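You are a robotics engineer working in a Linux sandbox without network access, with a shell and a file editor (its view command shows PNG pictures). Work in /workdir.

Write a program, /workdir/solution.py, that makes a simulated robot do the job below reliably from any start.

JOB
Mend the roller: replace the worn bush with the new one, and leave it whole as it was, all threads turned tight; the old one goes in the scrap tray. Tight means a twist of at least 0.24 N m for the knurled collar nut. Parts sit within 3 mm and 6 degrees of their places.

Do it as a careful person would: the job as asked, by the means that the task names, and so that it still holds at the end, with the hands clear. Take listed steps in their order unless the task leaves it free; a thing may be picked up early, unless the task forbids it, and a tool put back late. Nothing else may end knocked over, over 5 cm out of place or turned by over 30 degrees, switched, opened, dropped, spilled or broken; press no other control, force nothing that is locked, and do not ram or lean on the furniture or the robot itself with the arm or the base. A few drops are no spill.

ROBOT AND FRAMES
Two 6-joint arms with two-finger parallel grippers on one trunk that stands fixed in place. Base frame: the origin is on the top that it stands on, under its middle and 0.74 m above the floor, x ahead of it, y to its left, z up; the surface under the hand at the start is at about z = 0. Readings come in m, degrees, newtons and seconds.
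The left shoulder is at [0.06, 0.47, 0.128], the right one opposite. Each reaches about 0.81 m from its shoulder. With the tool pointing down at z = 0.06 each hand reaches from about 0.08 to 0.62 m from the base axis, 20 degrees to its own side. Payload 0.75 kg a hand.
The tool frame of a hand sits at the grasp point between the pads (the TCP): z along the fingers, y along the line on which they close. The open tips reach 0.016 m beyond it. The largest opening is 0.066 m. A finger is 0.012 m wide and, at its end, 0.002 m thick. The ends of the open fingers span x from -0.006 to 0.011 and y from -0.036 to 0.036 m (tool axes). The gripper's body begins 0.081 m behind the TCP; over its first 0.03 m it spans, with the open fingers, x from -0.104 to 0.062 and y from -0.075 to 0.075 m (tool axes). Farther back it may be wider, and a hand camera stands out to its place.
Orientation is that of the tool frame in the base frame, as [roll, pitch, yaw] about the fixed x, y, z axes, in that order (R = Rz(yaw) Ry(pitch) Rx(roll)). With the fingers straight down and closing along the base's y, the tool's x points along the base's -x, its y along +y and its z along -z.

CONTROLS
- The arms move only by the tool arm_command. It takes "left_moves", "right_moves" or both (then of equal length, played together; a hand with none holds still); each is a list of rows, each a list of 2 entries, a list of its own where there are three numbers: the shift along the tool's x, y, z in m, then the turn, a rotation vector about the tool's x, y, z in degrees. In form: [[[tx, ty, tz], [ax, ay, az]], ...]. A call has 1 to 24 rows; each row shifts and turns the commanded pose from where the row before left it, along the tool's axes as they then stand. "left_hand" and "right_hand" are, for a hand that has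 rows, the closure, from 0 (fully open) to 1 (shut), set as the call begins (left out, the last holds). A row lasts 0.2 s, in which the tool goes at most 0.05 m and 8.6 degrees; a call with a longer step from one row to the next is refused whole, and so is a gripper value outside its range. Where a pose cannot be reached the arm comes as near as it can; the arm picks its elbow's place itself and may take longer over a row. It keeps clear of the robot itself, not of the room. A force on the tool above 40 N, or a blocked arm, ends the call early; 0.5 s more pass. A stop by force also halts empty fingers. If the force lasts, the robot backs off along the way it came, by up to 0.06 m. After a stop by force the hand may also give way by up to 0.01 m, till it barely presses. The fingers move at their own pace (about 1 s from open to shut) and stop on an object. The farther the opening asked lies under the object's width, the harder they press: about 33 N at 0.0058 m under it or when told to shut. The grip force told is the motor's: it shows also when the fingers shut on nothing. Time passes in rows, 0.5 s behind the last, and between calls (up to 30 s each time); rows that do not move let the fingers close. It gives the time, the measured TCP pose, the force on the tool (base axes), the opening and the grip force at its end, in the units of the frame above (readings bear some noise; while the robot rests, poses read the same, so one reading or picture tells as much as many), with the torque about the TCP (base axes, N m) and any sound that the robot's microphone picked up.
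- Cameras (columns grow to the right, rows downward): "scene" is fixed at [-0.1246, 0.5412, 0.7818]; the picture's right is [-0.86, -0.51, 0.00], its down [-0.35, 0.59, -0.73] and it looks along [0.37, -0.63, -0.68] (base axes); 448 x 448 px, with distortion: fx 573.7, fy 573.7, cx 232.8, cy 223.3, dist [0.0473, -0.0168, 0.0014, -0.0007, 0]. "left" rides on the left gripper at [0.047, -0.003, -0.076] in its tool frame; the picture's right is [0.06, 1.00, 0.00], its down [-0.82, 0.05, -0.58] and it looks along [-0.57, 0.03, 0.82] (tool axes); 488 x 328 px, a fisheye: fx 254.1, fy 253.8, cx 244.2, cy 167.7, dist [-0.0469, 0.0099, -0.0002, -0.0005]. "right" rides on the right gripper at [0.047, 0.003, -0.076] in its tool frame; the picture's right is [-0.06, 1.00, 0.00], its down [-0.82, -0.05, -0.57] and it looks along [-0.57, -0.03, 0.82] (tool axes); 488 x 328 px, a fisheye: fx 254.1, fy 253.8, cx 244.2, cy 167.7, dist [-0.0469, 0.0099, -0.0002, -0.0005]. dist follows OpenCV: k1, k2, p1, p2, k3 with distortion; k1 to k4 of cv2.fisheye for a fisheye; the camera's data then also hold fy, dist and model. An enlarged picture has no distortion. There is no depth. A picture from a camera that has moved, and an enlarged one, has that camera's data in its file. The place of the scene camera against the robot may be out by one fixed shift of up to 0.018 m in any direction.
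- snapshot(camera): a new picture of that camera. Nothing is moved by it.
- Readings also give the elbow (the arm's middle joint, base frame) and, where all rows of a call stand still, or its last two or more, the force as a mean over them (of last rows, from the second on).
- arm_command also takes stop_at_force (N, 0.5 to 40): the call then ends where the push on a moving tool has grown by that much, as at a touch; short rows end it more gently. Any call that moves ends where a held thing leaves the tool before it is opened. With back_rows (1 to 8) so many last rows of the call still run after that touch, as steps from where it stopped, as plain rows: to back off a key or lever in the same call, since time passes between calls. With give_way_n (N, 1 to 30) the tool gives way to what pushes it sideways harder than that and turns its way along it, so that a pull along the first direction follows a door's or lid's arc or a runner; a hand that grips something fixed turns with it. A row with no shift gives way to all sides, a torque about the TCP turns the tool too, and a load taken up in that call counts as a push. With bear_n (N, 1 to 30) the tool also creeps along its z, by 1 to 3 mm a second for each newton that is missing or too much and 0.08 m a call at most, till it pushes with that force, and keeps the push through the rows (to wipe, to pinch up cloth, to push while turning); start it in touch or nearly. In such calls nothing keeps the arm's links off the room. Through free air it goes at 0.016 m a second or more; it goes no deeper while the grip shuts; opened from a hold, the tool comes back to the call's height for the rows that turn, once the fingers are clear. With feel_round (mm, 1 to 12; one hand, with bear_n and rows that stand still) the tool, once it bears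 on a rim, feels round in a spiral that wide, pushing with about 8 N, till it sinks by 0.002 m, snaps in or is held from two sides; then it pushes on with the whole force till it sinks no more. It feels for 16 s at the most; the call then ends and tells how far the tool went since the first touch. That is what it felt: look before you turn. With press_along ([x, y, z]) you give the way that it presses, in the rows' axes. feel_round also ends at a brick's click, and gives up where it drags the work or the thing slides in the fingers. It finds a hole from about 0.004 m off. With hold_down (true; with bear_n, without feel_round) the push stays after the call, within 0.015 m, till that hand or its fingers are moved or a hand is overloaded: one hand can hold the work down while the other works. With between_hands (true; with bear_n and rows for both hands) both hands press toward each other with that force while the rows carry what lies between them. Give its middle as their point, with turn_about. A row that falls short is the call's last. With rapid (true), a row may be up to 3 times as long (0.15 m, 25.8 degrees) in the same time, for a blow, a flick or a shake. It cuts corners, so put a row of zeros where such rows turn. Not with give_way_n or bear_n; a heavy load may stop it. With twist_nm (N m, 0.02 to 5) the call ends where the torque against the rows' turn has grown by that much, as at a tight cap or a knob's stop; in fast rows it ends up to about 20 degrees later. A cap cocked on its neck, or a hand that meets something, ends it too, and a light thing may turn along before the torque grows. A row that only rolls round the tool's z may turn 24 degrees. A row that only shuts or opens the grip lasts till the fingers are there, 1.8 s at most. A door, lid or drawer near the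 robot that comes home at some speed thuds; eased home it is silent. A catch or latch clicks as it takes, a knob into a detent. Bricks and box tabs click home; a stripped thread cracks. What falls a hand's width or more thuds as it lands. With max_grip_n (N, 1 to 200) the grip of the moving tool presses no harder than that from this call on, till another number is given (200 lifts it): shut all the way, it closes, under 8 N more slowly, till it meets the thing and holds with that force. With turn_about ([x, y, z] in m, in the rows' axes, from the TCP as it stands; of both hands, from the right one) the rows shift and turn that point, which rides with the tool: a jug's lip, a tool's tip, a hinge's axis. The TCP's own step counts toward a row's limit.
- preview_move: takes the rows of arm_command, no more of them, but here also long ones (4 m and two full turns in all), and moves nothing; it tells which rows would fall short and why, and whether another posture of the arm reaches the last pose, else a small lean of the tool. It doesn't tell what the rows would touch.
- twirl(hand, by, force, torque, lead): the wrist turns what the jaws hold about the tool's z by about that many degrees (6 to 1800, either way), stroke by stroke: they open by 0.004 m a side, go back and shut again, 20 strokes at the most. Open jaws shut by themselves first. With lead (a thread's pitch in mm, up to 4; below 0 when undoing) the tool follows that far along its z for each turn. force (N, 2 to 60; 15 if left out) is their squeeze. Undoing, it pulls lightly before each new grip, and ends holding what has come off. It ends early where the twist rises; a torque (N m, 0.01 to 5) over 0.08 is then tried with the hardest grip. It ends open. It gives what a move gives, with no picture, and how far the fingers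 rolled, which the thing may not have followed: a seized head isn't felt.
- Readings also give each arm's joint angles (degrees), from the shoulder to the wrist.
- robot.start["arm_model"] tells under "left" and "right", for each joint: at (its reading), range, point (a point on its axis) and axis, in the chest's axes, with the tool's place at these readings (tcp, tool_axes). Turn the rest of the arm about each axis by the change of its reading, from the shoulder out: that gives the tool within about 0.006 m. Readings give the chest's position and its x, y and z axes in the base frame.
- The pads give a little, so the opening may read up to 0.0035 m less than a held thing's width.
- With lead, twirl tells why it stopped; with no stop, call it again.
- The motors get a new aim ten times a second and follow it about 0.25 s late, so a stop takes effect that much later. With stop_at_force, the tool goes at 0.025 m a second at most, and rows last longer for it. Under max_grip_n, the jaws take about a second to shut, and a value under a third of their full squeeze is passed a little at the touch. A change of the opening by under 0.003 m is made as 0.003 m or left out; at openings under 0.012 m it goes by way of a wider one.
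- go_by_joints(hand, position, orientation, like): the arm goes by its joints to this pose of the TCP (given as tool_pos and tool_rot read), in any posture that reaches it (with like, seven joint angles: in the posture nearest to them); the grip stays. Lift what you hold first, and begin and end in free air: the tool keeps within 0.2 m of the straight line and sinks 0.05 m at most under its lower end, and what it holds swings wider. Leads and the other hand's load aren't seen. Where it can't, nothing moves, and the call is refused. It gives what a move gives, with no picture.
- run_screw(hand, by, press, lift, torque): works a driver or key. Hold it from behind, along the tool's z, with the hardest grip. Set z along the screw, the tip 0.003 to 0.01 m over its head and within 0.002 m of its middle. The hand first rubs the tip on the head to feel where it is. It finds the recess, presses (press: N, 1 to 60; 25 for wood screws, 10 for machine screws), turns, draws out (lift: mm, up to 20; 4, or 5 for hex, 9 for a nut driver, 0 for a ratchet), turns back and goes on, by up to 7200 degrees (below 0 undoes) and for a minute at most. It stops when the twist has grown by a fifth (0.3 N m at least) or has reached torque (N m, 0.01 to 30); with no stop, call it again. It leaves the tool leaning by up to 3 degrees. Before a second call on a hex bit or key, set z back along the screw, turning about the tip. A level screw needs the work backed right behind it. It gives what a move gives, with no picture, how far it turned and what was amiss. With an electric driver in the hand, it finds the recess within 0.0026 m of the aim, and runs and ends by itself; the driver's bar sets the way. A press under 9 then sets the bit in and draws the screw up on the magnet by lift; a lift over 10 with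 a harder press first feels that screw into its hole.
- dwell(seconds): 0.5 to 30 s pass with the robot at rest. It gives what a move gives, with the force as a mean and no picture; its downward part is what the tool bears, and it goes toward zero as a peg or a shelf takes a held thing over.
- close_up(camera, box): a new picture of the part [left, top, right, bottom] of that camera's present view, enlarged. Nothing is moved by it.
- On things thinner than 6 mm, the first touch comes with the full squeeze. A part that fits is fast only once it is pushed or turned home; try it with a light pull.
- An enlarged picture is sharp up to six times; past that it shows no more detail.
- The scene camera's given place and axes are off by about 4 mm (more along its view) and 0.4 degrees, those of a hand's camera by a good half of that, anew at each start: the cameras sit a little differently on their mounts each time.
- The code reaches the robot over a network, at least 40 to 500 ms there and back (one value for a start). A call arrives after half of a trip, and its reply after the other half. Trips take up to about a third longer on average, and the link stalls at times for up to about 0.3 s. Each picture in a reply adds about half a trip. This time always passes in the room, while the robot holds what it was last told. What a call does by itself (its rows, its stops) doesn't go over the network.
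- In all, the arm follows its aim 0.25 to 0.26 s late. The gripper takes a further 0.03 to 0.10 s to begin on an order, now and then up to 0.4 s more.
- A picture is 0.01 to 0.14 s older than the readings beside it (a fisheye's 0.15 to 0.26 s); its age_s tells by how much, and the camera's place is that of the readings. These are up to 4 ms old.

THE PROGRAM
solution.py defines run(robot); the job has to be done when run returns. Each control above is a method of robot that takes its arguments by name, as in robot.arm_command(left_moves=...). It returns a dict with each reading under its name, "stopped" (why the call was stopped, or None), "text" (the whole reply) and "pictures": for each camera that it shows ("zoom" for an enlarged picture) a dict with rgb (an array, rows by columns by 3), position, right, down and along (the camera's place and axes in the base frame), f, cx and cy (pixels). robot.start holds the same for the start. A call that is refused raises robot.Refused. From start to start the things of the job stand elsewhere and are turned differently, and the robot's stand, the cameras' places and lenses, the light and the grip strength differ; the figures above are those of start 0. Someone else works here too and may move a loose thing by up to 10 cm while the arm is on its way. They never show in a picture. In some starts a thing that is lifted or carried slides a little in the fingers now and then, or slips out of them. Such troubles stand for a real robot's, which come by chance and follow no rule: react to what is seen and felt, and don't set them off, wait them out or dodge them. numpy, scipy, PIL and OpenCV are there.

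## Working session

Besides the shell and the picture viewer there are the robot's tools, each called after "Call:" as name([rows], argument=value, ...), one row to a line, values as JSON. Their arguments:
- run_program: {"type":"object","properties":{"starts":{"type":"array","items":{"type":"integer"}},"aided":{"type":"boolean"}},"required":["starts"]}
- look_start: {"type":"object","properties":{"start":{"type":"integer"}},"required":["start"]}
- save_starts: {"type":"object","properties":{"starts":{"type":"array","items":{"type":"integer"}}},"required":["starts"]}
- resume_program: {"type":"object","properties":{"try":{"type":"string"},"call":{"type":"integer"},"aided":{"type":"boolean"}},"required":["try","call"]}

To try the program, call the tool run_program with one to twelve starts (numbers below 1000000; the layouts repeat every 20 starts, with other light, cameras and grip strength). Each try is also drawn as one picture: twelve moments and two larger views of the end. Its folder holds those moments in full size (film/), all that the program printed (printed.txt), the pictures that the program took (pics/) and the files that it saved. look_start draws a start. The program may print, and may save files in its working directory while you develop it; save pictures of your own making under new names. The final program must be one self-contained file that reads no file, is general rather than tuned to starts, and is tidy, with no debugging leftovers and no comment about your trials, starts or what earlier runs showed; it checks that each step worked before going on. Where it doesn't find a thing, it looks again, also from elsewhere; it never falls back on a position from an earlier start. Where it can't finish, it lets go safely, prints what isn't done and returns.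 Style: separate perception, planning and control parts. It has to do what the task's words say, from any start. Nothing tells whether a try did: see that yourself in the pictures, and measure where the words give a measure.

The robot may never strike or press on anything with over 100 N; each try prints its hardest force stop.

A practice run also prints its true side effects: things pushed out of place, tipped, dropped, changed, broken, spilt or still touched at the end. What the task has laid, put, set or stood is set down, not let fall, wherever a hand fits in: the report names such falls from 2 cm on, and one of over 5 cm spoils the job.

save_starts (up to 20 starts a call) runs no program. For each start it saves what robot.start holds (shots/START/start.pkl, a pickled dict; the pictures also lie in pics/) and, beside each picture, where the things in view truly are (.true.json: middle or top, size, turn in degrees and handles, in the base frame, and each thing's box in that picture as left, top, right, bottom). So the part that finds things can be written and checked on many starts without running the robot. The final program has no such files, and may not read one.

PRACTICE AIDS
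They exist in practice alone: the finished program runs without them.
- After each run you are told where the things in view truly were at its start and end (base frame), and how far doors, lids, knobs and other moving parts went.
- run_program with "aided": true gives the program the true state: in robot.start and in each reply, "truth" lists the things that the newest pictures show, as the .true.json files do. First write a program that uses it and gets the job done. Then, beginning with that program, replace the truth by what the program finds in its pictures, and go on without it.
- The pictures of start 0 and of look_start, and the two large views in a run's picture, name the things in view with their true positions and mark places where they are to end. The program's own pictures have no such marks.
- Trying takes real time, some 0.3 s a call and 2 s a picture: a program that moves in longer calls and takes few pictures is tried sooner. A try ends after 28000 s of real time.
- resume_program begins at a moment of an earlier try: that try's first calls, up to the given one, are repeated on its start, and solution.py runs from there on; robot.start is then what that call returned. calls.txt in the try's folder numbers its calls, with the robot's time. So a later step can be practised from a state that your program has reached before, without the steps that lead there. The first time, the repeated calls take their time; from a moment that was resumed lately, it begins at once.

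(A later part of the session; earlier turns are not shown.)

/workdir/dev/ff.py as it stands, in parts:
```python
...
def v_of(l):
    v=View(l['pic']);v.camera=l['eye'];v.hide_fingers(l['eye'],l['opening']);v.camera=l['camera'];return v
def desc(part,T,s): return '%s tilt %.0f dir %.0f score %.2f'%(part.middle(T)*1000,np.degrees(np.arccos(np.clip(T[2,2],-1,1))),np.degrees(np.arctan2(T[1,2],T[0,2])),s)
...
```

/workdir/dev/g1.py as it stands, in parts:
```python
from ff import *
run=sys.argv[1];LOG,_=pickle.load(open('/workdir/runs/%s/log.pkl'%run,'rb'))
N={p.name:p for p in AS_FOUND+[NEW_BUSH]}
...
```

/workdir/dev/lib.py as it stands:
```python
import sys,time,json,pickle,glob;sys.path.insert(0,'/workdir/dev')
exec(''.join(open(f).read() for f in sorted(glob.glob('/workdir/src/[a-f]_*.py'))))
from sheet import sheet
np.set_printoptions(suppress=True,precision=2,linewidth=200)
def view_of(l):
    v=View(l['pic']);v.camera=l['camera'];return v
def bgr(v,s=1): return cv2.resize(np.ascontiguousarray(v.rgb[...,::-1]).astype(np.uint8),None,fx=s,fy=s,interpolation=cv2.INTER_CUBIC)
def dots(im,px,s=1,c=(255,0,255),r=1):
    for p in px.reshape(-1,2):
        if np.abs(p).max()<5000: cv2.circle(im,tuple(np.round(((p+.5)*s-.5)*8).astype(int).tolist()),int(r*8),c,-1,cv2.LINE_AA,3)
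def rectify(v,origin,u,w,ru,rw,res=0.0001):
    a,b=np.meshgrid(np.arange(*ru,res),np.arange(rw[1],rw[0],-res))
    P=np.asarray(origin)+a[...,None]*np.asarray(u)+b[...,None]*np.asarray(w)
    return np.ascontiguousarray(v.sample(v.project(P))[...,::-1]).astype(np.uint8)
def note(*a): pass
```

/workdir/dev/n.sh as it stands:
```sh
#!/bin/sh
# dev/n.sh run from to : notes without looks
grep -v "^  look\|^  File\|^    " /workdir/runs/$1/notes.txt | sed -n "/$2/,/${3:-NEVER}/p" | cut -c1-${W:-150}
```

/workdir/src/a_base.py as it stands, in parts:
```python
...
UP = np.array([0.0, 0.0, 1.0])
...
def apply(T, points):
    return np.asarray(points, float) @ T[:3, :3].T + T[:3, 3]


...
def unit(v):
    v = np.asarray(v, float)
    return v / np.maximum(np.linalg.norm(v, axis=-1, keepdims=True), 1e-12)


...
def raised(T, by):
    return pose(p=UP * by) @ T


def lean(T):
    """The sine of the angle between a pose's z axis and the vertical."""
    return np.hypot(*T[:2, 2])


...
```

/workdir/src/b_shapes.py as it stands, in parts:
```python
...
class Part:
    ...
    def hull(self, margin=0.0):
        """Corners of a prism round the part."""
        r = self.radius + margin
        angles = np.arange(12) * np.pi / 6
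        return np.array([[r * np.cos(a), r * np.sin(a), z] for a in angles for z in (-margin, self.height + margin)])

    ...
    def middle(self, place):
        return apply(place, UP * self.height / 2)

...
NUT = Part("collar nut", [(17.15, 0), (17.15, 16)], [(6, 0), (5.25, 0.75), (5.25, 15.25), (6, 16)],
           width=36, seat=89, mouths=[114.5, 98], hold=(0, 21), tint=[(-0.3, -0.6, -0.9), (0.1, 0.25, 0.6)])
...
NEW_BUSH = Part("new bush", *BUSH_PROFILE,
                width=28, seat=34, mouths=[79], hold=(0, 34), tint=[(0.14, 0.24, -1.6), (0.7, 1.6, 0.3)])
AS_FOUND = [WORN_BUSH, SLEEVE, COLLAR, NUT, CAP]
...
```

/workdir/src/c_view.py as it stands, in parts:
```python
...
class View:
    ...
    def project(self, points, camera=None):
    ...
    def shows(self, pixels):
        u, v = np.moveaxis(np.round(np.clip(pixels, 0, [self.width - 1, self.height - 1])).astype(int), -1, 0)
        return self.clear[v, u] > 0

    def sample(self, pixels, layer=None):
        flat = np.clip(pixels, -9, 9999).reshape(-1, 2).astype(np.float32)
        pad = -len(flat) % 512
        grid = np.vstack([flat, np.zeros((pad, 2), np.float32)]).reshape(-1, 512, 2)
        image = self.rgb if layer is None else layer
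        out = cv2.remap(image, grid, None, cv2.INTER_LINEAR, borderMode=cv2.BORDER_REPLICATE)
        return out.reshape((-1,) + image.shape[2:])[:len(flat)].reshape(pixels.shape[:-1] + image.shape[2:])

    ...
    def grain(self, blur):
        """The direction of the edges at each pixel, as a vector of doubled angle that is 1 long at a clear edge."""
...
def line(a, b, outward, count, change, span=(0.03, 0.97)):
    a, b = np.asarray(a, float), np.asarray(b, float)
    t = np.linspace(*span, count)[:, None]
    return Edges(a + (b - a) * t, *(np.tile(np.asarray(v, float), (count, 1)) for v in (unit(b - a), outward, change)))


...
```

View /workdir/dev/a.png

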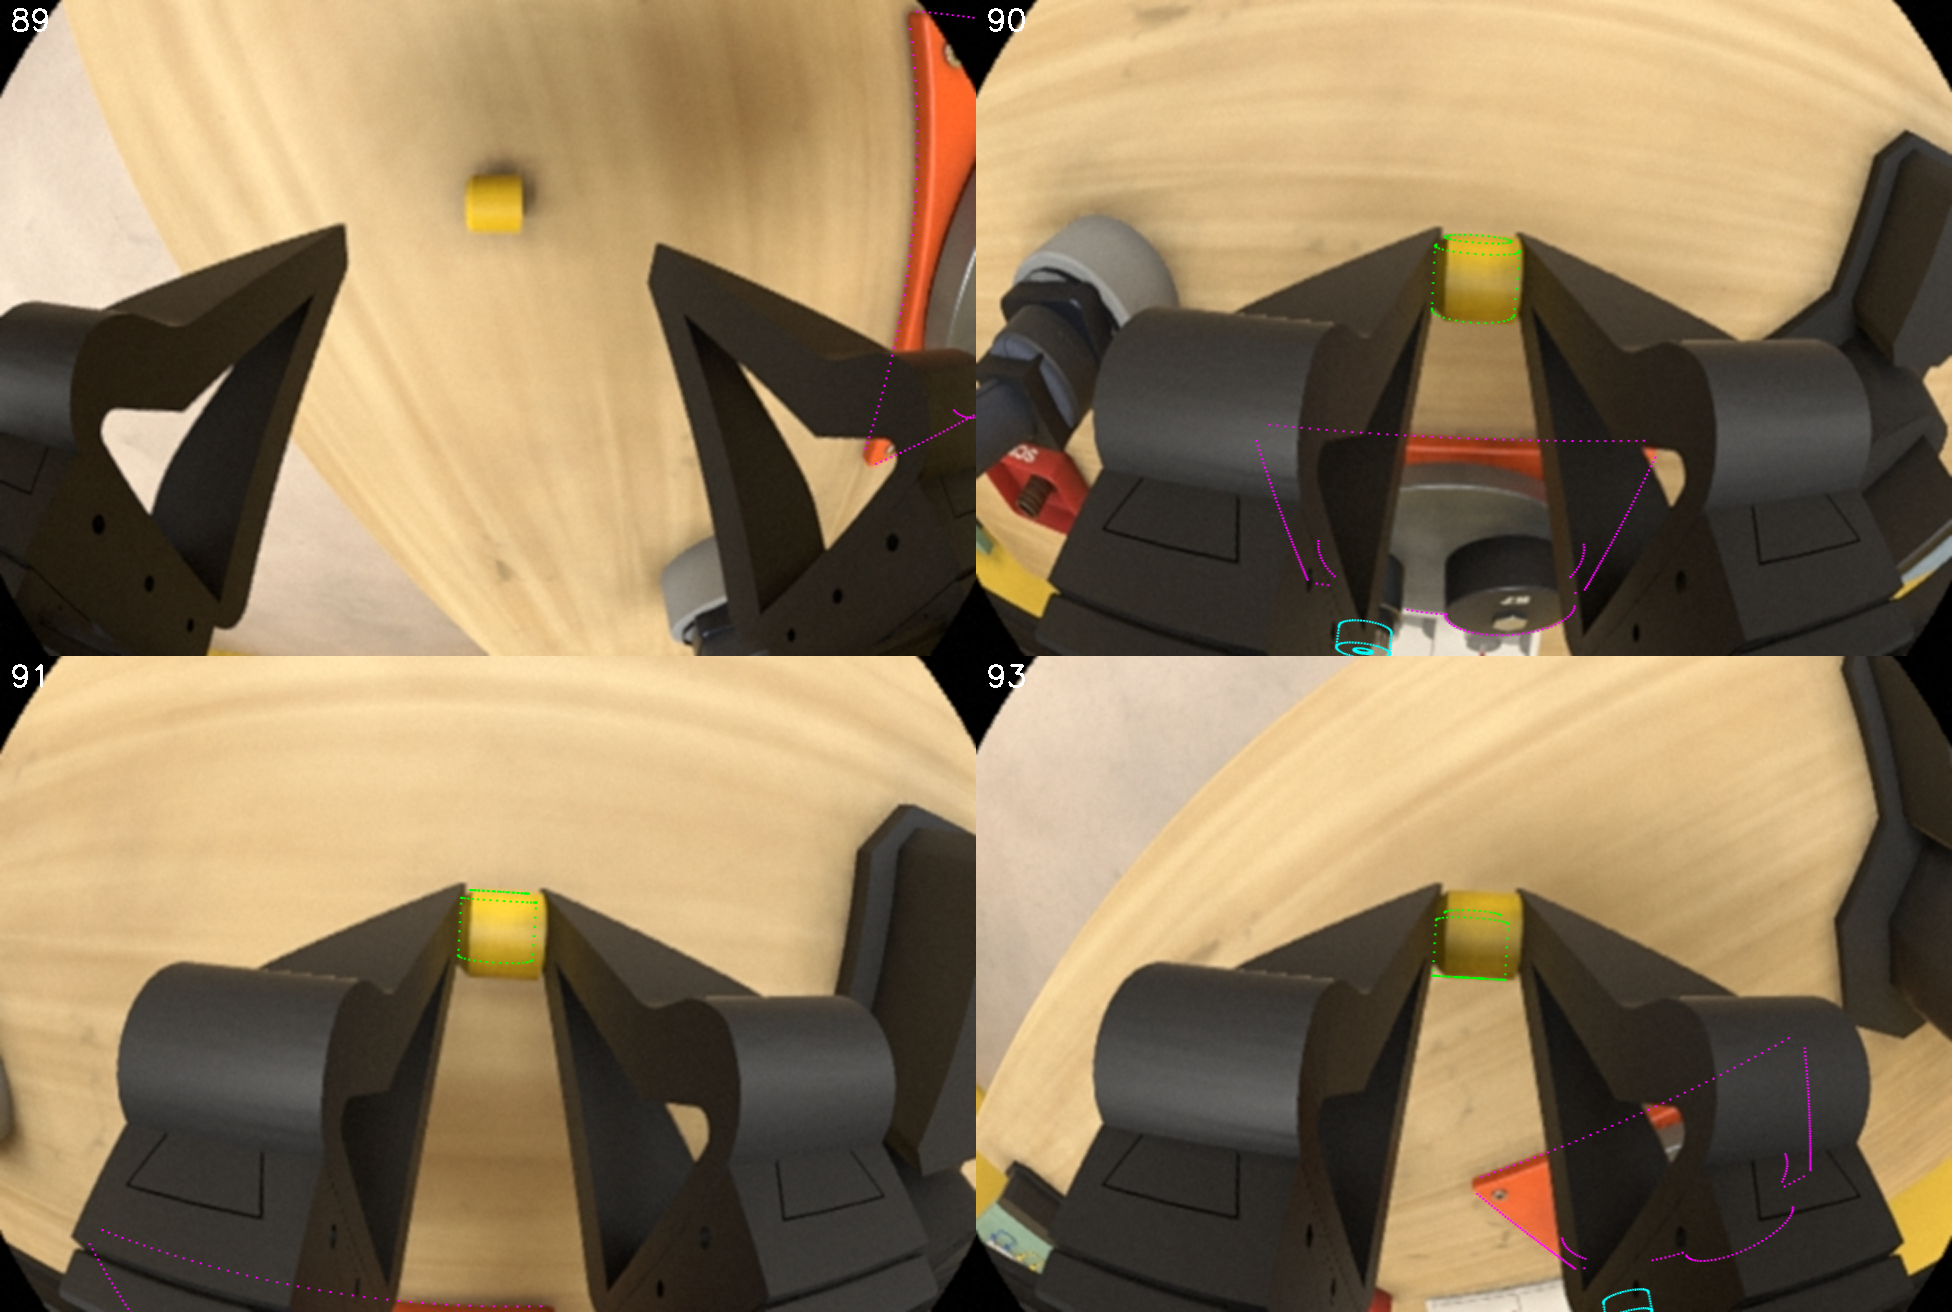

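```bash
cd /workdir; sed -n '/SLIP steel/,$p' runs/030_start113/notes.txt | cut -c1-200 | head -70
```

```text
SLIP steel sleeve near [207.8 270.7 138.4] truth [([-1.094, -1.131, -0.715], 90)]
find steel sleeve call 174
  look 34 left t 350.7 fix [ 0.   0.1 -0. ] 0.94 150 at [  1.2   0.7 154.8] 0
  height steel sleeve [234.8  96.7  64. ] 0.23
  look 35 left t 354.3 fix [-0.3 -0.4 -0. ] 0.94 169 at [-28.4 172.6 171.8] 0
  look 36 left t 361.8 fix [ 0.6 -0.5 -0.4] 0.77 114 at [-27.9 174.5 169.8] 82
  guess steel sleeve [-150.  380.   20.] 1.11
  look 37 left t 373.9 fix [ 0.3 -0.1 -0.1] 0.88 61 at [-387.6  279.9  122.3] -57
  look 38 left t 379.6 fix [0. 0. 0.] 0.0 0 at [-387.3  279.7  118.3] -156
  examined steel sleeve [-177.   417.    27.9] tilt 75 dir 180 0.31 truth [([-2.081, -2.354, -0.716], 90, 57.0)]
  guess steel sleeve [-80. 285.  20.] 0.72
  look 39 left t 394.2 fix [-0.4  0.8  0. ] 0.8 146 at [-316.5  186.5  120.1] -27
  look 40 left t 400.1 fix [ 0.1  0.2 -0.2] 0.97 34 at [-316.7  185.1  120.1] -127
  examined steel sleeve [-119.   255.    26.5] tilt 103 dir 1 0.11 truth [([-2.081, -2.354, -0.716], 90, 57.0)]
  look 41 left t 414.6 fix [-0.2  1.2  0.3] 0.72 141 at [-30.3 176.1 166.8] -110
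  guess steel sleeve [-150.  325.   20.] 0.99
  look 42 left t 424.8 fix [ 0.2 -0.   0. ] 0.82 69 at [-383.   223.7  114.8] -45
  look 43 left t 430.5 fix [0. 0. 0.] 0.0 0 at [-387.5  224.9  120.3] -146
  examined steel sleeve [-180.   338.    23.9] tilt 75 dir 180 0.29 truth [([-2.081, -2.354, -0.716], 90, 57.0)]
  guess steel sleeve [  35. -135.   20.] 0.99
  look 44 right t 456.1 fix [-7.1 -6.7 -1. ] 0.81 110 at [ -15.1 -158.1  298.6] 42
  look 45 right t 462.2 fix [ 1.1  0.9 -0.2] 0.89 99 at [-52.  -89.5 233. ] -60
  look 46 right t 466.8 fix [1.7 1.1 1.1] 0.94 126 at [  0.1 -91.1 221.4] 0
  look 47 right t 472.1 fix [-0.7 -1.4 -0.3] 0.77 141 at [-77.  -60.2 190.8] 90
  look 48 right t 482.1 fix [0. 0. 0.] 0.0 0 at [-196.3 -234.2  122.8] -166
  look 49 right t 488.0 fix [-1.8 -0.  -0.1] 0.78 70 at [-170.2 -231.5  119.3] 94
  examined steel sleeve [  -2.  -130.    27.5] tilt 103 dir 5 -0.01 truth []
  guess steel sleeve [535. 295.  20.] 0.95
  look 50 left t 511.3 fix [0. 0. 0.] 0.0 0 at [275.  236.1 114. ] 80
  look 51 left t 516.9 fix [0. 0. 0.] 0.0 0 at [263.5 277.  121.2] -20
  examined steel sleeve [545.  310.   29.9] tilt 70 dir 0 -0.01 truth []
  guess steel sleeve [-135.   65.   20.] 0.71
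  look 52 left t 533.6 fix [ 0.  -0.1  0. ] 0.91 92 at [-383.    30.9  117.4] -16
  look 53 left t 539.3 fix [0. 0. 0.] 0.0 0 at [-424.    -9.5  118.3] -116
  examined steel sleeve [-151.    31.    20.5] tilt 91 dir 178 0.4 truth []
take_off worn bush call 225
TROUBLE the left arm did not follow
recover  call 227
TROUBLE the left arm did not follow
recover  call 230
TROUBLE the left arm did not follow
recover  call 233
TROUBLE the left arm did not follow
truth [('roller leaflet', [0.498, 0.017], -90.0), ('scrap tray', [0.258, -0.17], 120.0)]
```

```bash
cd /workdir; W=190 dev/n.sh 030_start115 "SLIP new" | grep -v "push depth\|  bare\|  touch" | cut -c1-150 | awk '{a[NR]=$0} END{for(i=1;i<=14;i++)print a[i]; print "..."; for(i=NR-62;i<=NR;i++)print a[i]}'
```

```text
SLIP new bush near [331.6 -75.  117. ] truth [([0.212, -0.111, 0.017], 98)]
find new bush call 296
  height new bush [298.5 104.7  50.5] 0.16
  guess new bush [391.4  78.   29.4] 0.53
  examined new bush [366.4  98.   51.3] tilt 103 dir 180 0.22 truth [([0.212, -0.111, 0.017], 98, 58.0)]
  guess new bush [343.   81.4  51.4] 0.37
  examined new bush [373.   62.4  31.3] tilt 98 dir -52 0.19 truth [([0.212, -0.111, 0.017], 98, 58.0)]
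  guess new bush [ 210. -115.   22.] 0.71
  examined new bush [ 220.  -108.    16.3] tilt 98 dir 15 0.63 truth [([0.212, -0.111, 0.017], 98, 58.0)]
pick_up right new bush call 318
  spot new bush (array([ 199.2, -112.6,   19.5]), array([ 1. ,  0.3, -0.1])) 0.77
set_down right left [290. -20.   0.] call 330
  held new bush [26.  -0.  21.7] [-45.   -0.1] 0.74 0.0265
  held new bush [27.4 -0.  25.2] [-45.7  -0.2] 0.71 0.0264
...
  twist -136.7 0.03 6
  height collar nut [298.5 104.7  88. ] 0.53
  twist -136.6 0.02 4
  height collar nut [298.5 104.7  88. ] 0.51
  twist -136.9 0.02 7
  height collar nut [298.5 104.7  87. ] 0.49
  twist -136.9 0.05 3
  height collar nut [298.5 104.7  88. ] 0.52
  twist -136.7 0.04 8
unscrew call 1073
  height collar nut [303.2 100.5  98.2] 0.44
TROUBLE the fingers missed the collar nut
recover  call 1087
screw_on call 1094
  height collar nut [298.5 104.7  87. ] 0.48
  twist -136.7 0.01 3
  height collar nut [298.5 104.7  87. ] 0.49
  twist -136.5 0.04 4
  height collar nut [298.5 104.7  87. ] 0.5
  twist -136.7 0.02 3
  height collar nut [298.5 104.7  87. ] 0.49
  twist -137.0 0.03 5
  height collar nut [298.5 104.7  87. ] 0.52
  twist -136.7 0.05 5
  height collar nut [298.5 104.7  87. ] 0.51
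  twist -136.6 0.04 7
  height collar nut [298.5 104.7  87. ] 0.52
  twist -137.1 0.0 2
  height collar nut [298.5 104.7  87. ] 0.5
  twist -136.4 0.06 8
  height collar nut [298.5 104.7  87. ] 0.53
  twist -137.1 0.02 1
  height collar nut [298.5 104.7  87. ] 0.49
  twist -136.5 0.05 4
  height collar nut [298.5 104.7  87. ] 0.51
  twist -137.5 0.02 2
  height collar nut [298.5 104.7  89. ] 0.49
  twist -137.6 0.0 0
  height collar nut [298.5 104.7  87. ] 0.54
  twist -137.1 0.01 0
  height collar nut [298.5 104.7  88. ] 0.45
  twist -136.4 0.03 3
  height collar nut [298.5 104.7  87. ] 0.49
  twist -136.4 0.02 1
  height collar nut [298.5 104.7  87. ] 0.48
  twist -136.8 0.02 0
  height collar nut [298.5 104.7  87.5] 0.49
  twist -137.1 0.05 2
  height collar nut [298.5 104.7  88.5] 0.48
  twist -136.7 -0.01 -1
  height collar nut [298.5 104.7  87. ] 0.53
  twist -136.8 0.01 0
  height collar nut [298.5 104.7  87. ] 0.5
  twist -136.6 0.05 6
  height collar nut [298.5 104.7  87. ] 0.5
  twist -136.6 0.13 8
  height collar nut [298.5 104.7  87. ] 0.5
  twist -136.3 0.06 7
unscrew call 1318
  height collar nut [303.3 101.9  97.9] 0.48
TROUBLE the fingers missed the collar nut
  ! 1331 arm_command ['stopped in row 6 (left hand): the held thing left the tool; the commanded pose is now the measured one']
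truth [('roller leaflet', [0.544, 0.098], -98.0), ('scrap tray', [0.31, -0.25], -93.0)]
```

```bash
cd /workdir; W=190 dev/n.sh 030_start115 "SLIP new" | grep -v "push depth\|  bare\|  touch" | cut -c1-150 | sed -n 15,105p; grep -n "height collar nut" -B1 runs/030_start115/notes.txt | grep look | sed -n '20p;30p;45p'
```

```text
  spot new bush [229.1 -59.1  -0.6] 0.81
pick_up left new bush call 345
  spot new bush [229.4 -58.5   0. ] 0.78
put_on new bush call 362
  held new bush [ 1.6  0.2 34.6] [-0.1 -0.1] 0.75 0.027
  held new bush [ 1.9  0.2 34.6] [-0.5 -0.1] 0.79 0.027
  entered [0.2 0.1 0.1] [ 0.1 -0.2  0.4] [-0.1  0.2  0.7]
  seat [0.2 0.3 0.6] [-0.3 -0.3  0.2] [-2.7  3.2  9. ]
  height new bush [298.5 104.7  35.5] 0.64
pick_up left steel sleeve call 382
  spot steel sleeve [ 39.6 121.1   0.1] 0.79
put_on steel sleeve call 394
  held steel sleeve [-4.4  0.2 28.7] [14.9 -0. ] 0.82 0.0483
  held steel sleeve [-4.3  0.2 28.6] [14.9 -0. ] 0.85 0.0483
  ! 409 arm_command ['the left tool went since the first touch: [0.0009, 0.0013, -0.04]', 'stopped in row 3 (left hand): it sank and bears again, or i
  entered [  0.9   0.7 -32.8] [-0.   1.5 -0.5] [ 0.4 -0.2  3.1]
  seat [ 0.3  0.7 -0.5] [-0.5 -0.1 -0.1] [ 0.7  4.1 13.6]
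  height steel sleeve [298.5 104.7  38.5] 0.64
pick_up left thrust collar call 415
  spot thrust collar [148.6  69.1   0. ] 0.9
put_on thrust collar call 425
  held thrust collar [ 3.6  0.2 16.9] [-0.3 -0.1] 0.76 0.0411
  held thrust collar [ 3.7  0.2 16.8] [-0.7 -0.1] 0.75 0.0411
  entered [-0.9  0.9 -1. ] [ 0.1  0.1 -0.1] [-1.   1.  -0.9]
  held thrust collar [ 3.7  0.2 16.9] [-0.7 -0. ] 0.73 0.0411
  entered [ 0.2 -0.1 -0.4] [ 0.  -0.3  0.3] [ 1.4 -1.4  1. ]
  seat [ 0.4 -0.6 -0.1] [-0.3 -0.4  0.2] [ 0.4 -0.5 10.2]
  height thrust collar [298.5 104.7  79. ] 0.66
pick_up left collar nut call 452
  spot collar nut [172.6 286.4  -2.1] 0.64
put_on collar nut call 464
  held collar nut [-1.4 -0.7 21.8] [-11.   3.] 0.52 0.0342
  held collar nut [-1.1 -0.8 21. ] [-11.3   2.9] 0.53 0.0342
  entered [-0.8 -0.1 -1.4] [-0.1  0.1  0.1] [ 1.  -2.1 -0.6]
  held collar nut [-1.2 -0.8 21.3] [-11.1   2.9] 0.59 0.0342
  entered [-0.   0.7 -0.7] [0.2 0.1 0.1] [-0.3 -1.5  0.3]
  seat [ 0.6  0.2 -5.3] [-0.3 -0.5  0. ] [0.5 0.3 7.9]
  height collar nut [298.5 104.7  88. ] 0.55
screw_on call 489
  height collar nut [298.5 104.7  88.5] 0.54
  twist -137.1 0.04 4
  height collar nut [298.5 104.7  88. ] 0.51
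  twist -137.3 -0.02 2
  height collar nut [298.5 104.7  87. ] 0.49
  twist -137.3 0.02 1
  height collar nut [298.5 104.7  87. ] 0.5
  twist -137.0 0.11 6
  height collar nut [298.5 104.7  87.5] 0.51
  twist -137.4 0.01 4
  height collar nut [298.5 104.7  88.5] 0.5
  twist -136.6 0.01 2
  height collar nut [298.5 104.7  87. ] 0.54
  twist -136.6 -0.02 0
  height collar nut [298.5 104.7  87. ] 0.49
  twist -137.1 0.06 6
  height collar nut [298.5 104.7  87. ] 0.49
  twist -136.9 0.02 -1
  height collar nut [293.7 102.7  97.6] 0.5
TROUBLE the fingers missed the collar nut
recover  call 584
screw_on call 590
  height collar nut [298.5 104.7  87.5] 0.53
  twist -136.9 0.04 5
  height collar nut [298.5 104.7  87.5] 0.52
  twist -137.1 0.06 7
  height collar nut [298.5 104.7  88. ] 0.48
  twist -136.2 0.08 5
  height collar nut [298.5 104.7  87. ] 0.5
  twist -136.5 0.08 8
  height collar nut [298.5 104.7  87. ] 0.51
  twist -137.4 -0.02 0
  height collar nut [298.5 104.7  87.5] 0.48
  twist -136.5 0.02 3
  height collar nut [298.5 104.7  87. ] 0.49
  twist -136.8 0.0 1
  height collar nut [298.5 104.7  87. ] 0.5
  twist -137.3 0.03 6
  height collar nut [298.5 104.7  89. ] 0.49
  twist -137.3 0.02 1
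  height collar nut [298.5 104.7  88. ] 0.54
  twist -137.4 0.01 1
  height collar nut [298.5 104.7  87. ] 0.54
  twist -137.0 -0.02 -1
  height collar nut [298.5 104.7  88.5] 0.5
  twist -136.8 0.02 0
  height collar nut [298.5 104.7  89. ] 0.51
  twist -136.7 -0.03 -1
  height collar nut [298.5 104.7  87. ] 0.5
  twist -136.8 0.03 7
  height collar nut [298.5 104.7  88. ] 0.51
  twist -137.1 0.03 3
255-  look 94 left t 1192.0 fix [-0.1  0.1  0. ] 0.84 134 at [ -0.6  -0.6 108.4] 27
288-  look 105 left t 1432.8 fix [-0.  -0.1 -0.1] 0.81 132 at [ -1.3  -0.6 108.7] 27
335-  look 121 left t 1800.3 fix [-0.1 -0.   0.2] 0.8 142 at [  0.2   0.7 109.5] 148
```

View /workdir/runs/030_start113/film.png

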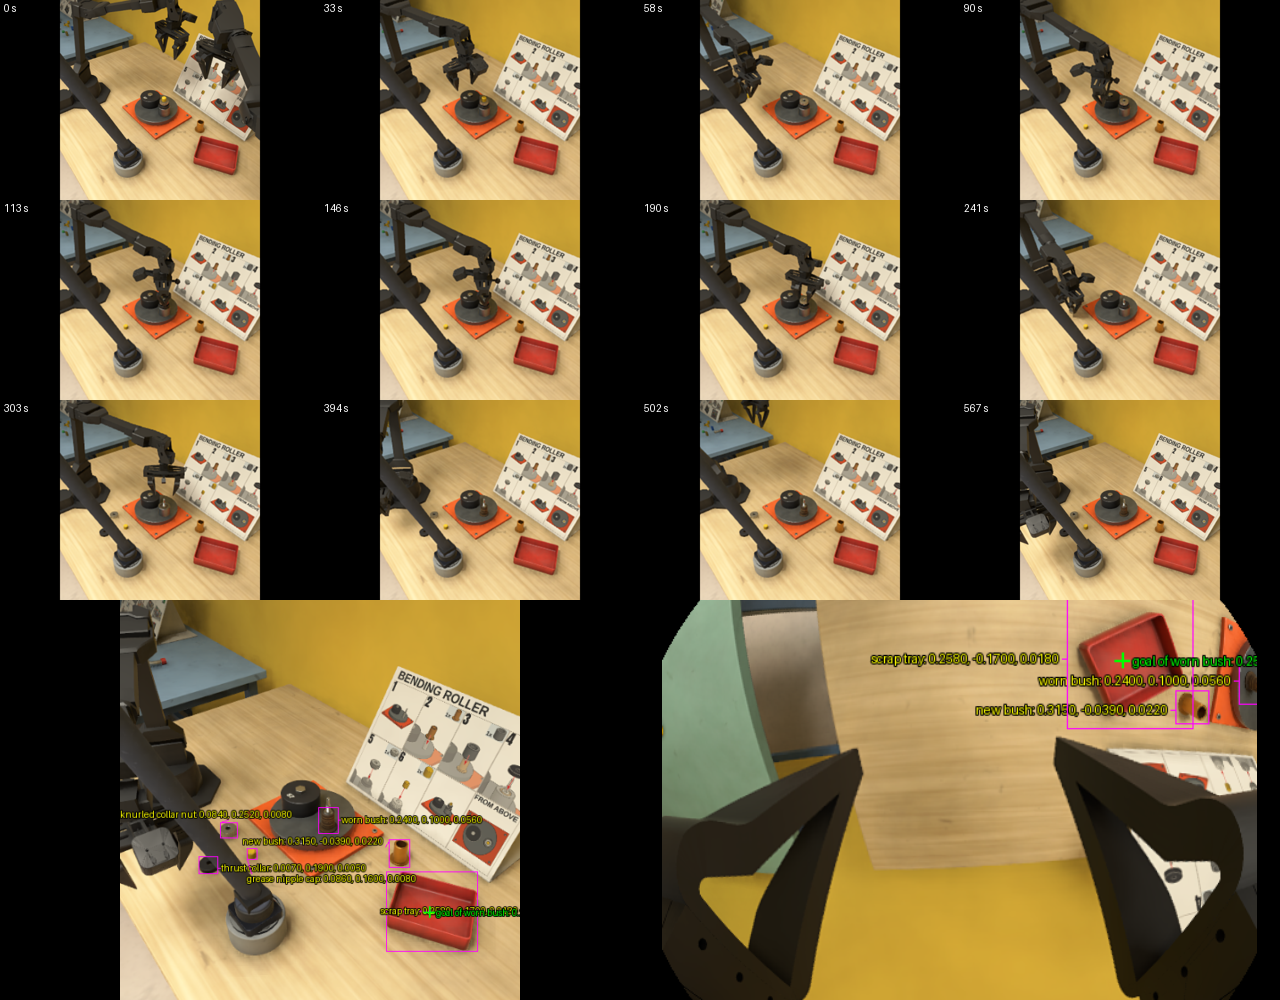

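```bash
cd /workdir; sed -n '/pick_up left collar nut/,/screw_on/p' runs/030_start115/notes.txt | grep look | head -8;  sed -n '/SLIP collar nut/,/take_off/p' runs/030_start115/notes.txt | cut -c1-200| head -20; cd dev; python3 - <<'E'
from ff import *
LOG,_=pickle.load(open('/workdir/runs/030_start115/log.pkl','rb'))
for k,l in enumerate(LOG[:85]):
    if l['part']=='collar nut':
        T=l['tool']@l['held'];print(k,l['tool'][:3,3]*1000,'lean',np.degrees(np.arcsin(lean(l['tool']))).round(),desc(NUT,T,0),[(x['centre'],x['tilt'],x['yaw']) for x in l['truth'] if 'nut' in x['name']])
E
```

```text
  look 81 left t 978.9 fix [-0.3 -0.1 -0.6] 0.91 101 at [-125.9  182.7   75.6] 0
  look 82 left t 1001.7 fix [0.2 0.4 0.2] 0.88 113 at [ -1.3  -2.7 154.6] 28
  look 83 left t 1007.6 fix [-0.3 -0.2  0.1] 0.97 112 at [ -5.3  -2.5 141.2] 28
  look 84 left t 1021.0 fix [-0.1  0.1 -0.2] 0.88 100 at [ -5.1  -1.7 121.9] 28
  look 85 left t 1036.0 fix [0.4 0.  0.3] 0.9 164 at [ -4.   -1.8 151. ] 28
SLIP collar nut near [225.3 132.  170.2] truth [([0.166, 0.282, 0.008], 180)]
find collar nut call 137
  look 22 left t 266.3 fix [ 0.3  0.  -0.1] 0.92 150 at [ -0.9  -0.2 154.2] 0
  height collar nut [289.6 103.7  98. ] 0.29
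  look 23 left t 268.9 fix [ 0.1 -0.1 -0.1] 0.91 166 at [-71.3  27.8 170.6] 0
  guess collar nut [175. 290.   8.] 0.98
  look 24 left t 274.1 fix [-0.3  0.3  0.4] 0.94 48 at [-124.3  184.2  110.4] 42
  look 25 left t 279.4 fix [ 0.4  0.3 -0.2] 0.72 108 at [-123.6  186.3  107.7] -58
  examined collar nut [173. 287.   6.] tilt 5 dir 37 0.68 truth [([0.166, 0.282, 0.008], 180, 165.0)]
take_off thrust collar call 145
21 [298.74 106.17 145.25] lean 1.0 [298.9  106.56 131.67] tilt 1 dir -96 score 0.00 [([0.29, 0.102, 0.132], 1, 133.0)]
82 [297.38 101.58 154.41] lean 5.0 [300.64 103.79 140.74] tilt 7 dir 30 score 0.00 [([0.291, 0.098, 0.145], 175, -167.0)]
83 [293.29 101.95 140.6 ] lean 11.0 [297.73 104.57 128.14] tilt 0 dir 30 score 0.00 [([0.288, 0.099, 0.131], 169, -167.0)]
84 [293.98 102.68 121.94] lean 12.0 [298.51 105.43 109.26] tilt 0 dir -77 score 0.00 [([0.289, 0.1, 0.113], 168, -167.0)]
```

```bash
cd /workdir/dev; cat > g2.py <<'E'
from ff import *
# run:k:part ...  enlarged crops round a part (held, else place, else on pin)
N={p.name:p for p in AS_FOUND+[NEW_BUSH]};ims=[];cache={}
for a in sys.argv[1:]:
    run,k,name=a.split(':');k=int(k);p=[v for n,v in N.items() if name in n][0]
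    LOG=cache.setdefault(run,None) or pickle.load(open('/workdir/runs/%s/log.pkl'%run,'rb'))[0];cache[run]=LOG
    l=LOG[k];v=v_of(l)
    if l['part']==p.name: T=l['tool']@l['held']
    elif p.name in l['places']: T=l['places'][p.name]
    elif p.name in l['stack']: T=raised(l['roller'],p.seat)
    else: T=next(x['places'][p.name] for x in LOG[k:] if p.name in x['places'])
    c=v.project(p.middle(T));r=max(24,int(np.abs(v.project(apply(T,p.hull()))-c).max()*1.15))
    im=cv2.getRectSubPix(np.ascontiguousarray(v.rgb[...,::-1]).astype(np.uint8),(2*r,2*r),tuple(map(float,c)))
    im=cv2.resize(im,(400,400),interpolation=cv2.INTER_CUBIC);cv2.putText(im,a,(5,20),0,.55,(255,255,255),1);ims.append(im)
while len(ims)%4: ims.append(ims[0]*0)
cv2.imwrite('a.png',np.vstack([np.hstack(ims[i:i+4]) for i in range(0,len(ims),4)]))
E
R=030_start115; python3 g2.py $R:21:nut $R:82:nut $R:83:nut $R:85:nut $R:12:nut $R:24:nut $R:81:nut $R:94:nut
```

```text
(no output)
```

View /workdir/dev/a.png

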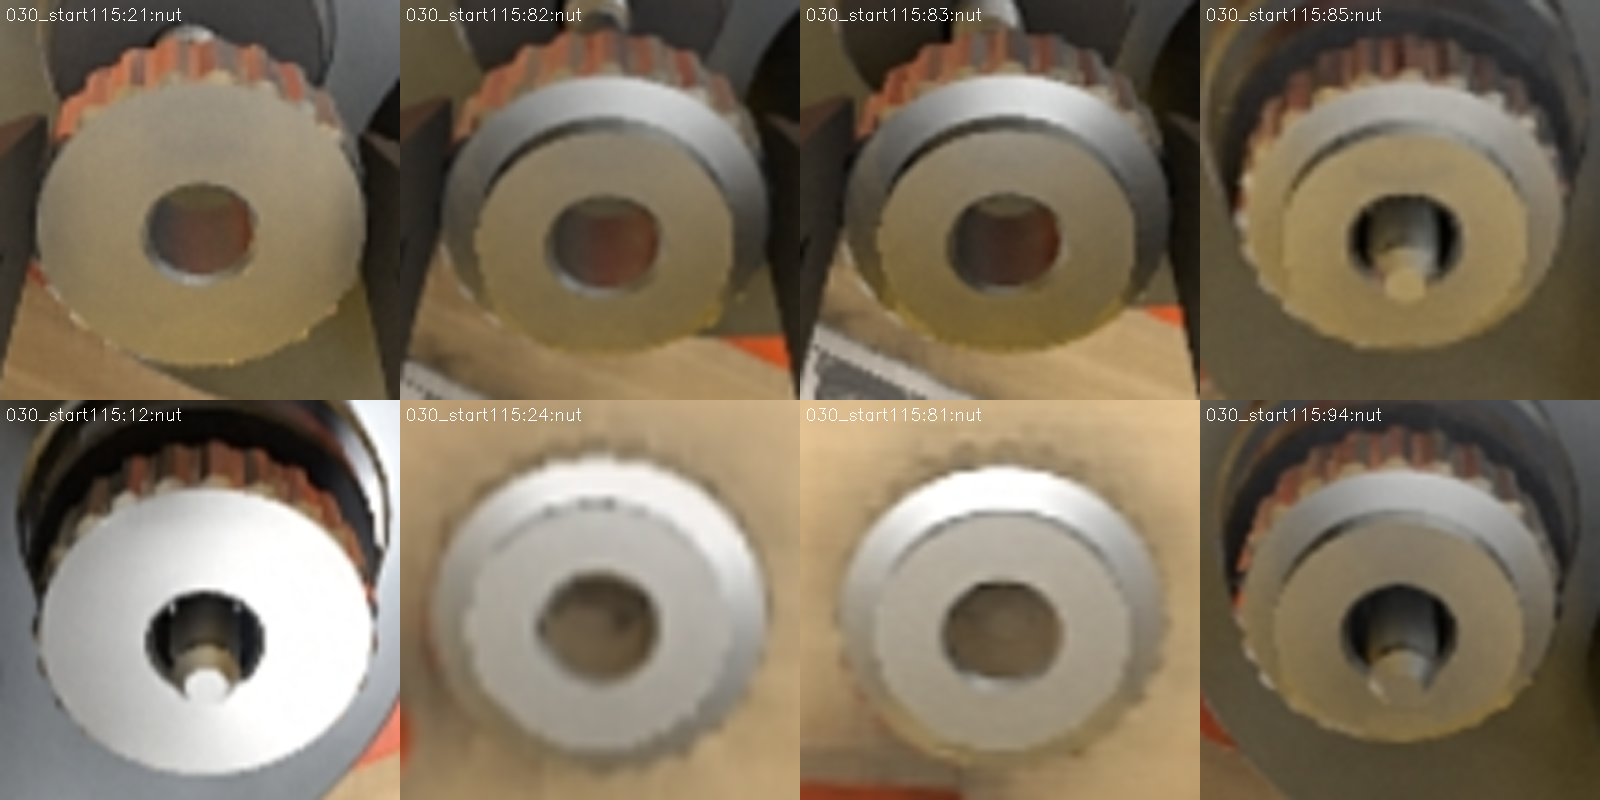

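```bash
cd /workdir; grep -H "^SLIP" runs/*/printed.txt | sed 's/runs.//;s/.printed.txt//' | cut -c1-150
```

```text
016_start0:SLIP worn bush t 418.8 tool [  14.1 -269.   137. ] opening 0.0 truth [([0.295, -0.034, 0.022], 0)] [([0.295, -0.034, 0.022], 0)]
021_start0:SLIP thrust collar near [308.  148.6 115.6] truth [([0.29, 0.15, 0.084], 0)]
021_start13:SLIP worn bush near [237.8 -96.3 114. ] truth [([0.201, -0.046, 0.017], 98)]
021_start17:SLIP new bush near [215.3 -30.7  60.6] truth [([0.214, -0.036, 0.022], 0)]
024_start11:SLIP collar nut near [131.2 119.6  61.1] truth [([0.139, 0.115, 0.008], 0)]
025_start0:SLIP thrust collar near [182.9 210.6 168.2] truth [([0.213, 0.187, 0.039], 0)]
025_start0:SLIP collar nut near [217.5 133.3 168.8] truth [([0.232, 0.137, 0.042], 0)]
025_start2:SLIP steel sleeve near [-141.5  265.3  108.1] truth [([-0.15, 0.231, 0.02], 0)]
025_start2:SLIP new bush near [133.5 103.2 171.6] truth [([0.127, 0.082, 0.034], 0)]
025_start3:SLIP collar nut near [180.6 124.9 169.1] truth [([0.159, 0.138, 0.042], 0)]
025_start4:SLIP grease nipple cap near [116.7 133.9 169.5] truth [([-1.48, 0.142, -0.731], 90)]
025_start4:SLIP collar nut near [ 39.7 164.8 104.7] truth [([0.041, 0.169, 0.008], 0)]
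025_start4:SLIP steel sleeve near [ 88.2 203.8 169.7] truth [([0.065, 0.192, 0.024], 90)]
025_start5:SLIP grease nipple cap near [141.2 165.9 102.9] truth [([0.133, 0.166, 0.008], 0)]
025_start5:SLIP worn bush near [297.7 120.7 198.6] truth [([0.302, 0.068, 0.022], 116)]
025_start6:SLIP thrust collar near [ 51.2 185.8  99.7] truth [([0.045, 0.191, 0.005], 0)]
026_start3:SLIP new bush near [ 238.9 -103.5  120.6] truth [([0.257, -0.083, 0.022], 0)]
026_start5:SLIP new bush near [193.2  93.8 179.5] truth [([0.072, 0.008, 0.017], 98)]
026_start7:SLIP steel sleeve near [160.4 236.5 132.6] truth [([0.105, 0.271, 0.02], 180)]
027_start12:SLIP collar nut near [ 91.1 215.  104.1] truth [([0.092, 0.235, 0.008], 0)]
027_start12:SLIP steel sleeve near [153.4  -5.9 187. ] truth [([0.077, -0.012, 0.02], 180)]
027_start13:SLIP steel sleeve near [159.5 118.9 176.6] truth [([0.023, 0.138, 0.02], 180)]
027_start5:SLIP new bush near [192.4  93.3 179.9] truth [([0.109, 0.108, 0.022], 0)]
027_start8:SLIP steel sleeve near [148.9 222.4 134.1] truth [([0.104, 0.245, 0.028], 157)]
027_start9:SLIP steel sleeve near [-36.3 212.2 170.8] truth [([-0.15, -0.049, 0.025], 90)]
030_start104:SLIP grease nipple cap near [ 50.8 138.2 129.2] truth [([-0.083, 0.287, 0.009], 90)]
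030_start104:SLIP steel sleeve near [ 46.7 187.1 126.8] truth [([0.025, 0.159, 0.025], 90)]
030_start107:SLIP steel sleeve near [188.7 214.4 167.5] truth [([0.026, 0.119, 0.02], 0)]
030_start110:SLIP steel sleeve near [247.  120.5 168.9] truth [([0.37, 0.094, 0.02], 180)]
030_start110:SLIP new bush near [198.1 -97.6 130.9] truth [([0.168, -0.082, 0.017], 98)]
030_start113:SLIP steel sleeve near [207.8 270.7 138.4] truth [([-1.094, -1.131, -0.715], 90)]
030_start115:SLIP collar nut near [225.3 132.  170.2] truth [([0.166, 0.282, 0.008], 180)]
030_start115:SLIP steel sleeve near [227.2 125.6 173. ] truth [([0.033, 0.117, 0.02], 180)]
030_start115:SLIP new bush near [331.6 -75.  117. ] truth [([0.212, -0.111, 0.017], 98)]
030_start9:SLIP new bush near [237.9 -64.6 116.7] truth [([0.087, -0.068, 0.017], 98)]
```

```bash
cd /workdir; for r in 030_start115 027_start13 026_start7; do grep -n "held steel sleeve" -A1 runs/$r/notes.txt | grep look | awk '{printf "%s ",$3}'; grep -n "spot steel sleeve" -B1 runs/$r/notes.txt | grep look | awk '{printf "s%s ",$3}';  grep -n "height steel sleeve" -B1 runs/$r/notes.txt | grep look | awk '{printf "h%s ",$3}'; echo; done; grep -n "held thrust" -A1 runs/030_start115/notes.txt | grep look | awk '{printf "%s ",$3}'; ls runs/030_start115/pics | head -3; ls start0/pics
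```

```text
34 73 74 s72 h35 h75 
33 70 71 s69 h34 h72 
32 33 34 58 59 s57 h35 h60 
28 29 30 77 78 79 000_left.json
000_left.png
000_right.json
000_left.json
000_left.png
000_right.json
000_right.png
000_scene.json
000_scene.png
```

```bash
cd /workdir/dev; R=030_start115; Q=027_start13; python3 g2.py $R:34:sleeve $R:73:sleeve $R:72:sleeve $R:75:sleeve $Q:33:sleeve $Q:70:sleeve $Q:69:sleeve $Q:72:sleeve; cd ..; python3 - <<'E'
import cv2,numpy as np,pickle
LOG,_=pickle.load(open('/workdir/runs/027_start5/log.pkl','rb'))
im=LOG[61]['pic']['rgb'][...,::-1]
cv2.imwrite('dev/b.png',cv2.resize(im[170:,100:380],None,fx=4,fy=4,interpolation=cv2.INTER_CUBIC))
E
```

```text
(no output)
```

View /workdir/dev/a.png

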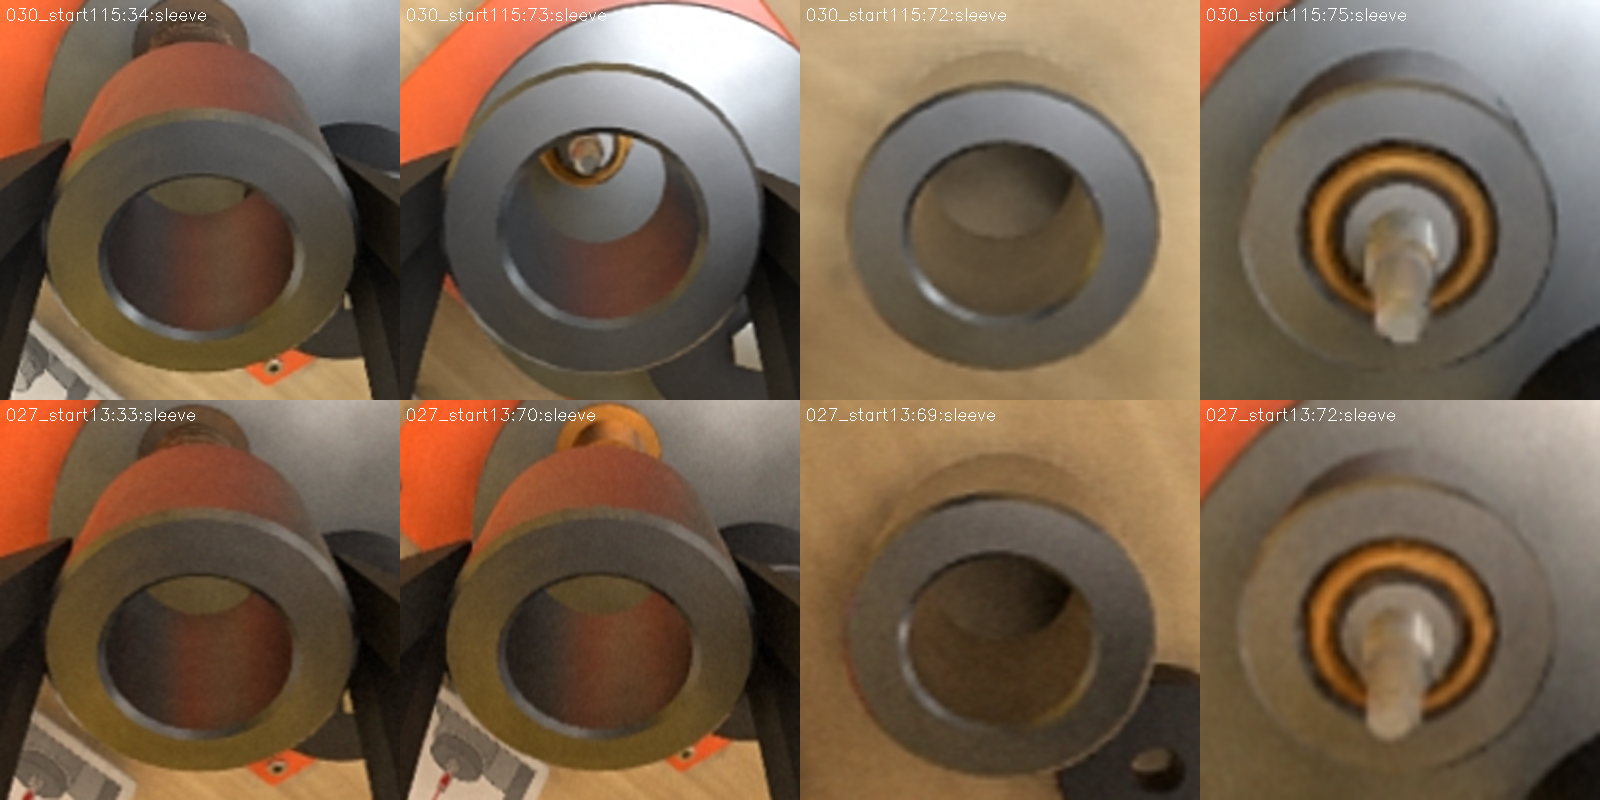

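```bash
cd /workdir/dev; cat > prof.py <<'E'
from ff import *
LOG,_=pickle.load(open('/workdir/runs/030_start115/log.pkl','rb'))
rs=np.arange(4,19.01,.1);zs=np.arange(107,86,-.1)
tot=0
ks=[k for k in range(85,170) if LOG[k]['part'] is None and LOG[k]['tool'][2,3]<.16][:30]
for k in ks:
    l=LOG[k];v=v_of(l);g=v.grain(0.5)
    a=np.arange(90)*2*np.pi/90;out=np.c_[np.cos(a),np.sin(a),0*a]
    P=l['roller'][:3,3]+rs[None,:,None,None]/1e3*out+zs[:,None,None,None]/1e3*UP
    px=v.project(P);t=unit(v.project(P+1e-4*np.cross(UP,out))-px);n=t[...,::-1]*[-1,1]
    w=np.stack([n[...,0]**2-n[...,1]**2,2*n[...,0]*n[...,1]],-1)
    gray=cv2.GaussianBlur(np.log(v.rgb+25).mean(2),(0,0),.5)
    d=np.abs(v.sample(px+.5*n,gray)-v.sample(px-.5*n,gray))
    tot=tot+(np.minimum(d,.08)*v.shows(px)).mean(-1)
tot/=tot.max();im=cv2.applyColorMap((tot*255).astype(np.uint8),cv2.COLORMAP_JET);im=cv2.resize(im,None,fx=5,fy=4)
for r in range(4,20): cv2.putText(im,str(r),(int((r-4)*50),15),0,.45,(255,255,255));cv2.line(im,(int((r-4)*50),0),(int((r-4)*50),900),(255,255,255),1)
for z in range(87,108): cv2.putText(im,str(z),(0,int((107-z)*40)),0,.45,(255,255,255))
cv2.imwrite('a.png',im)
E
python3 prof.py
```

```text
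(no output)
```

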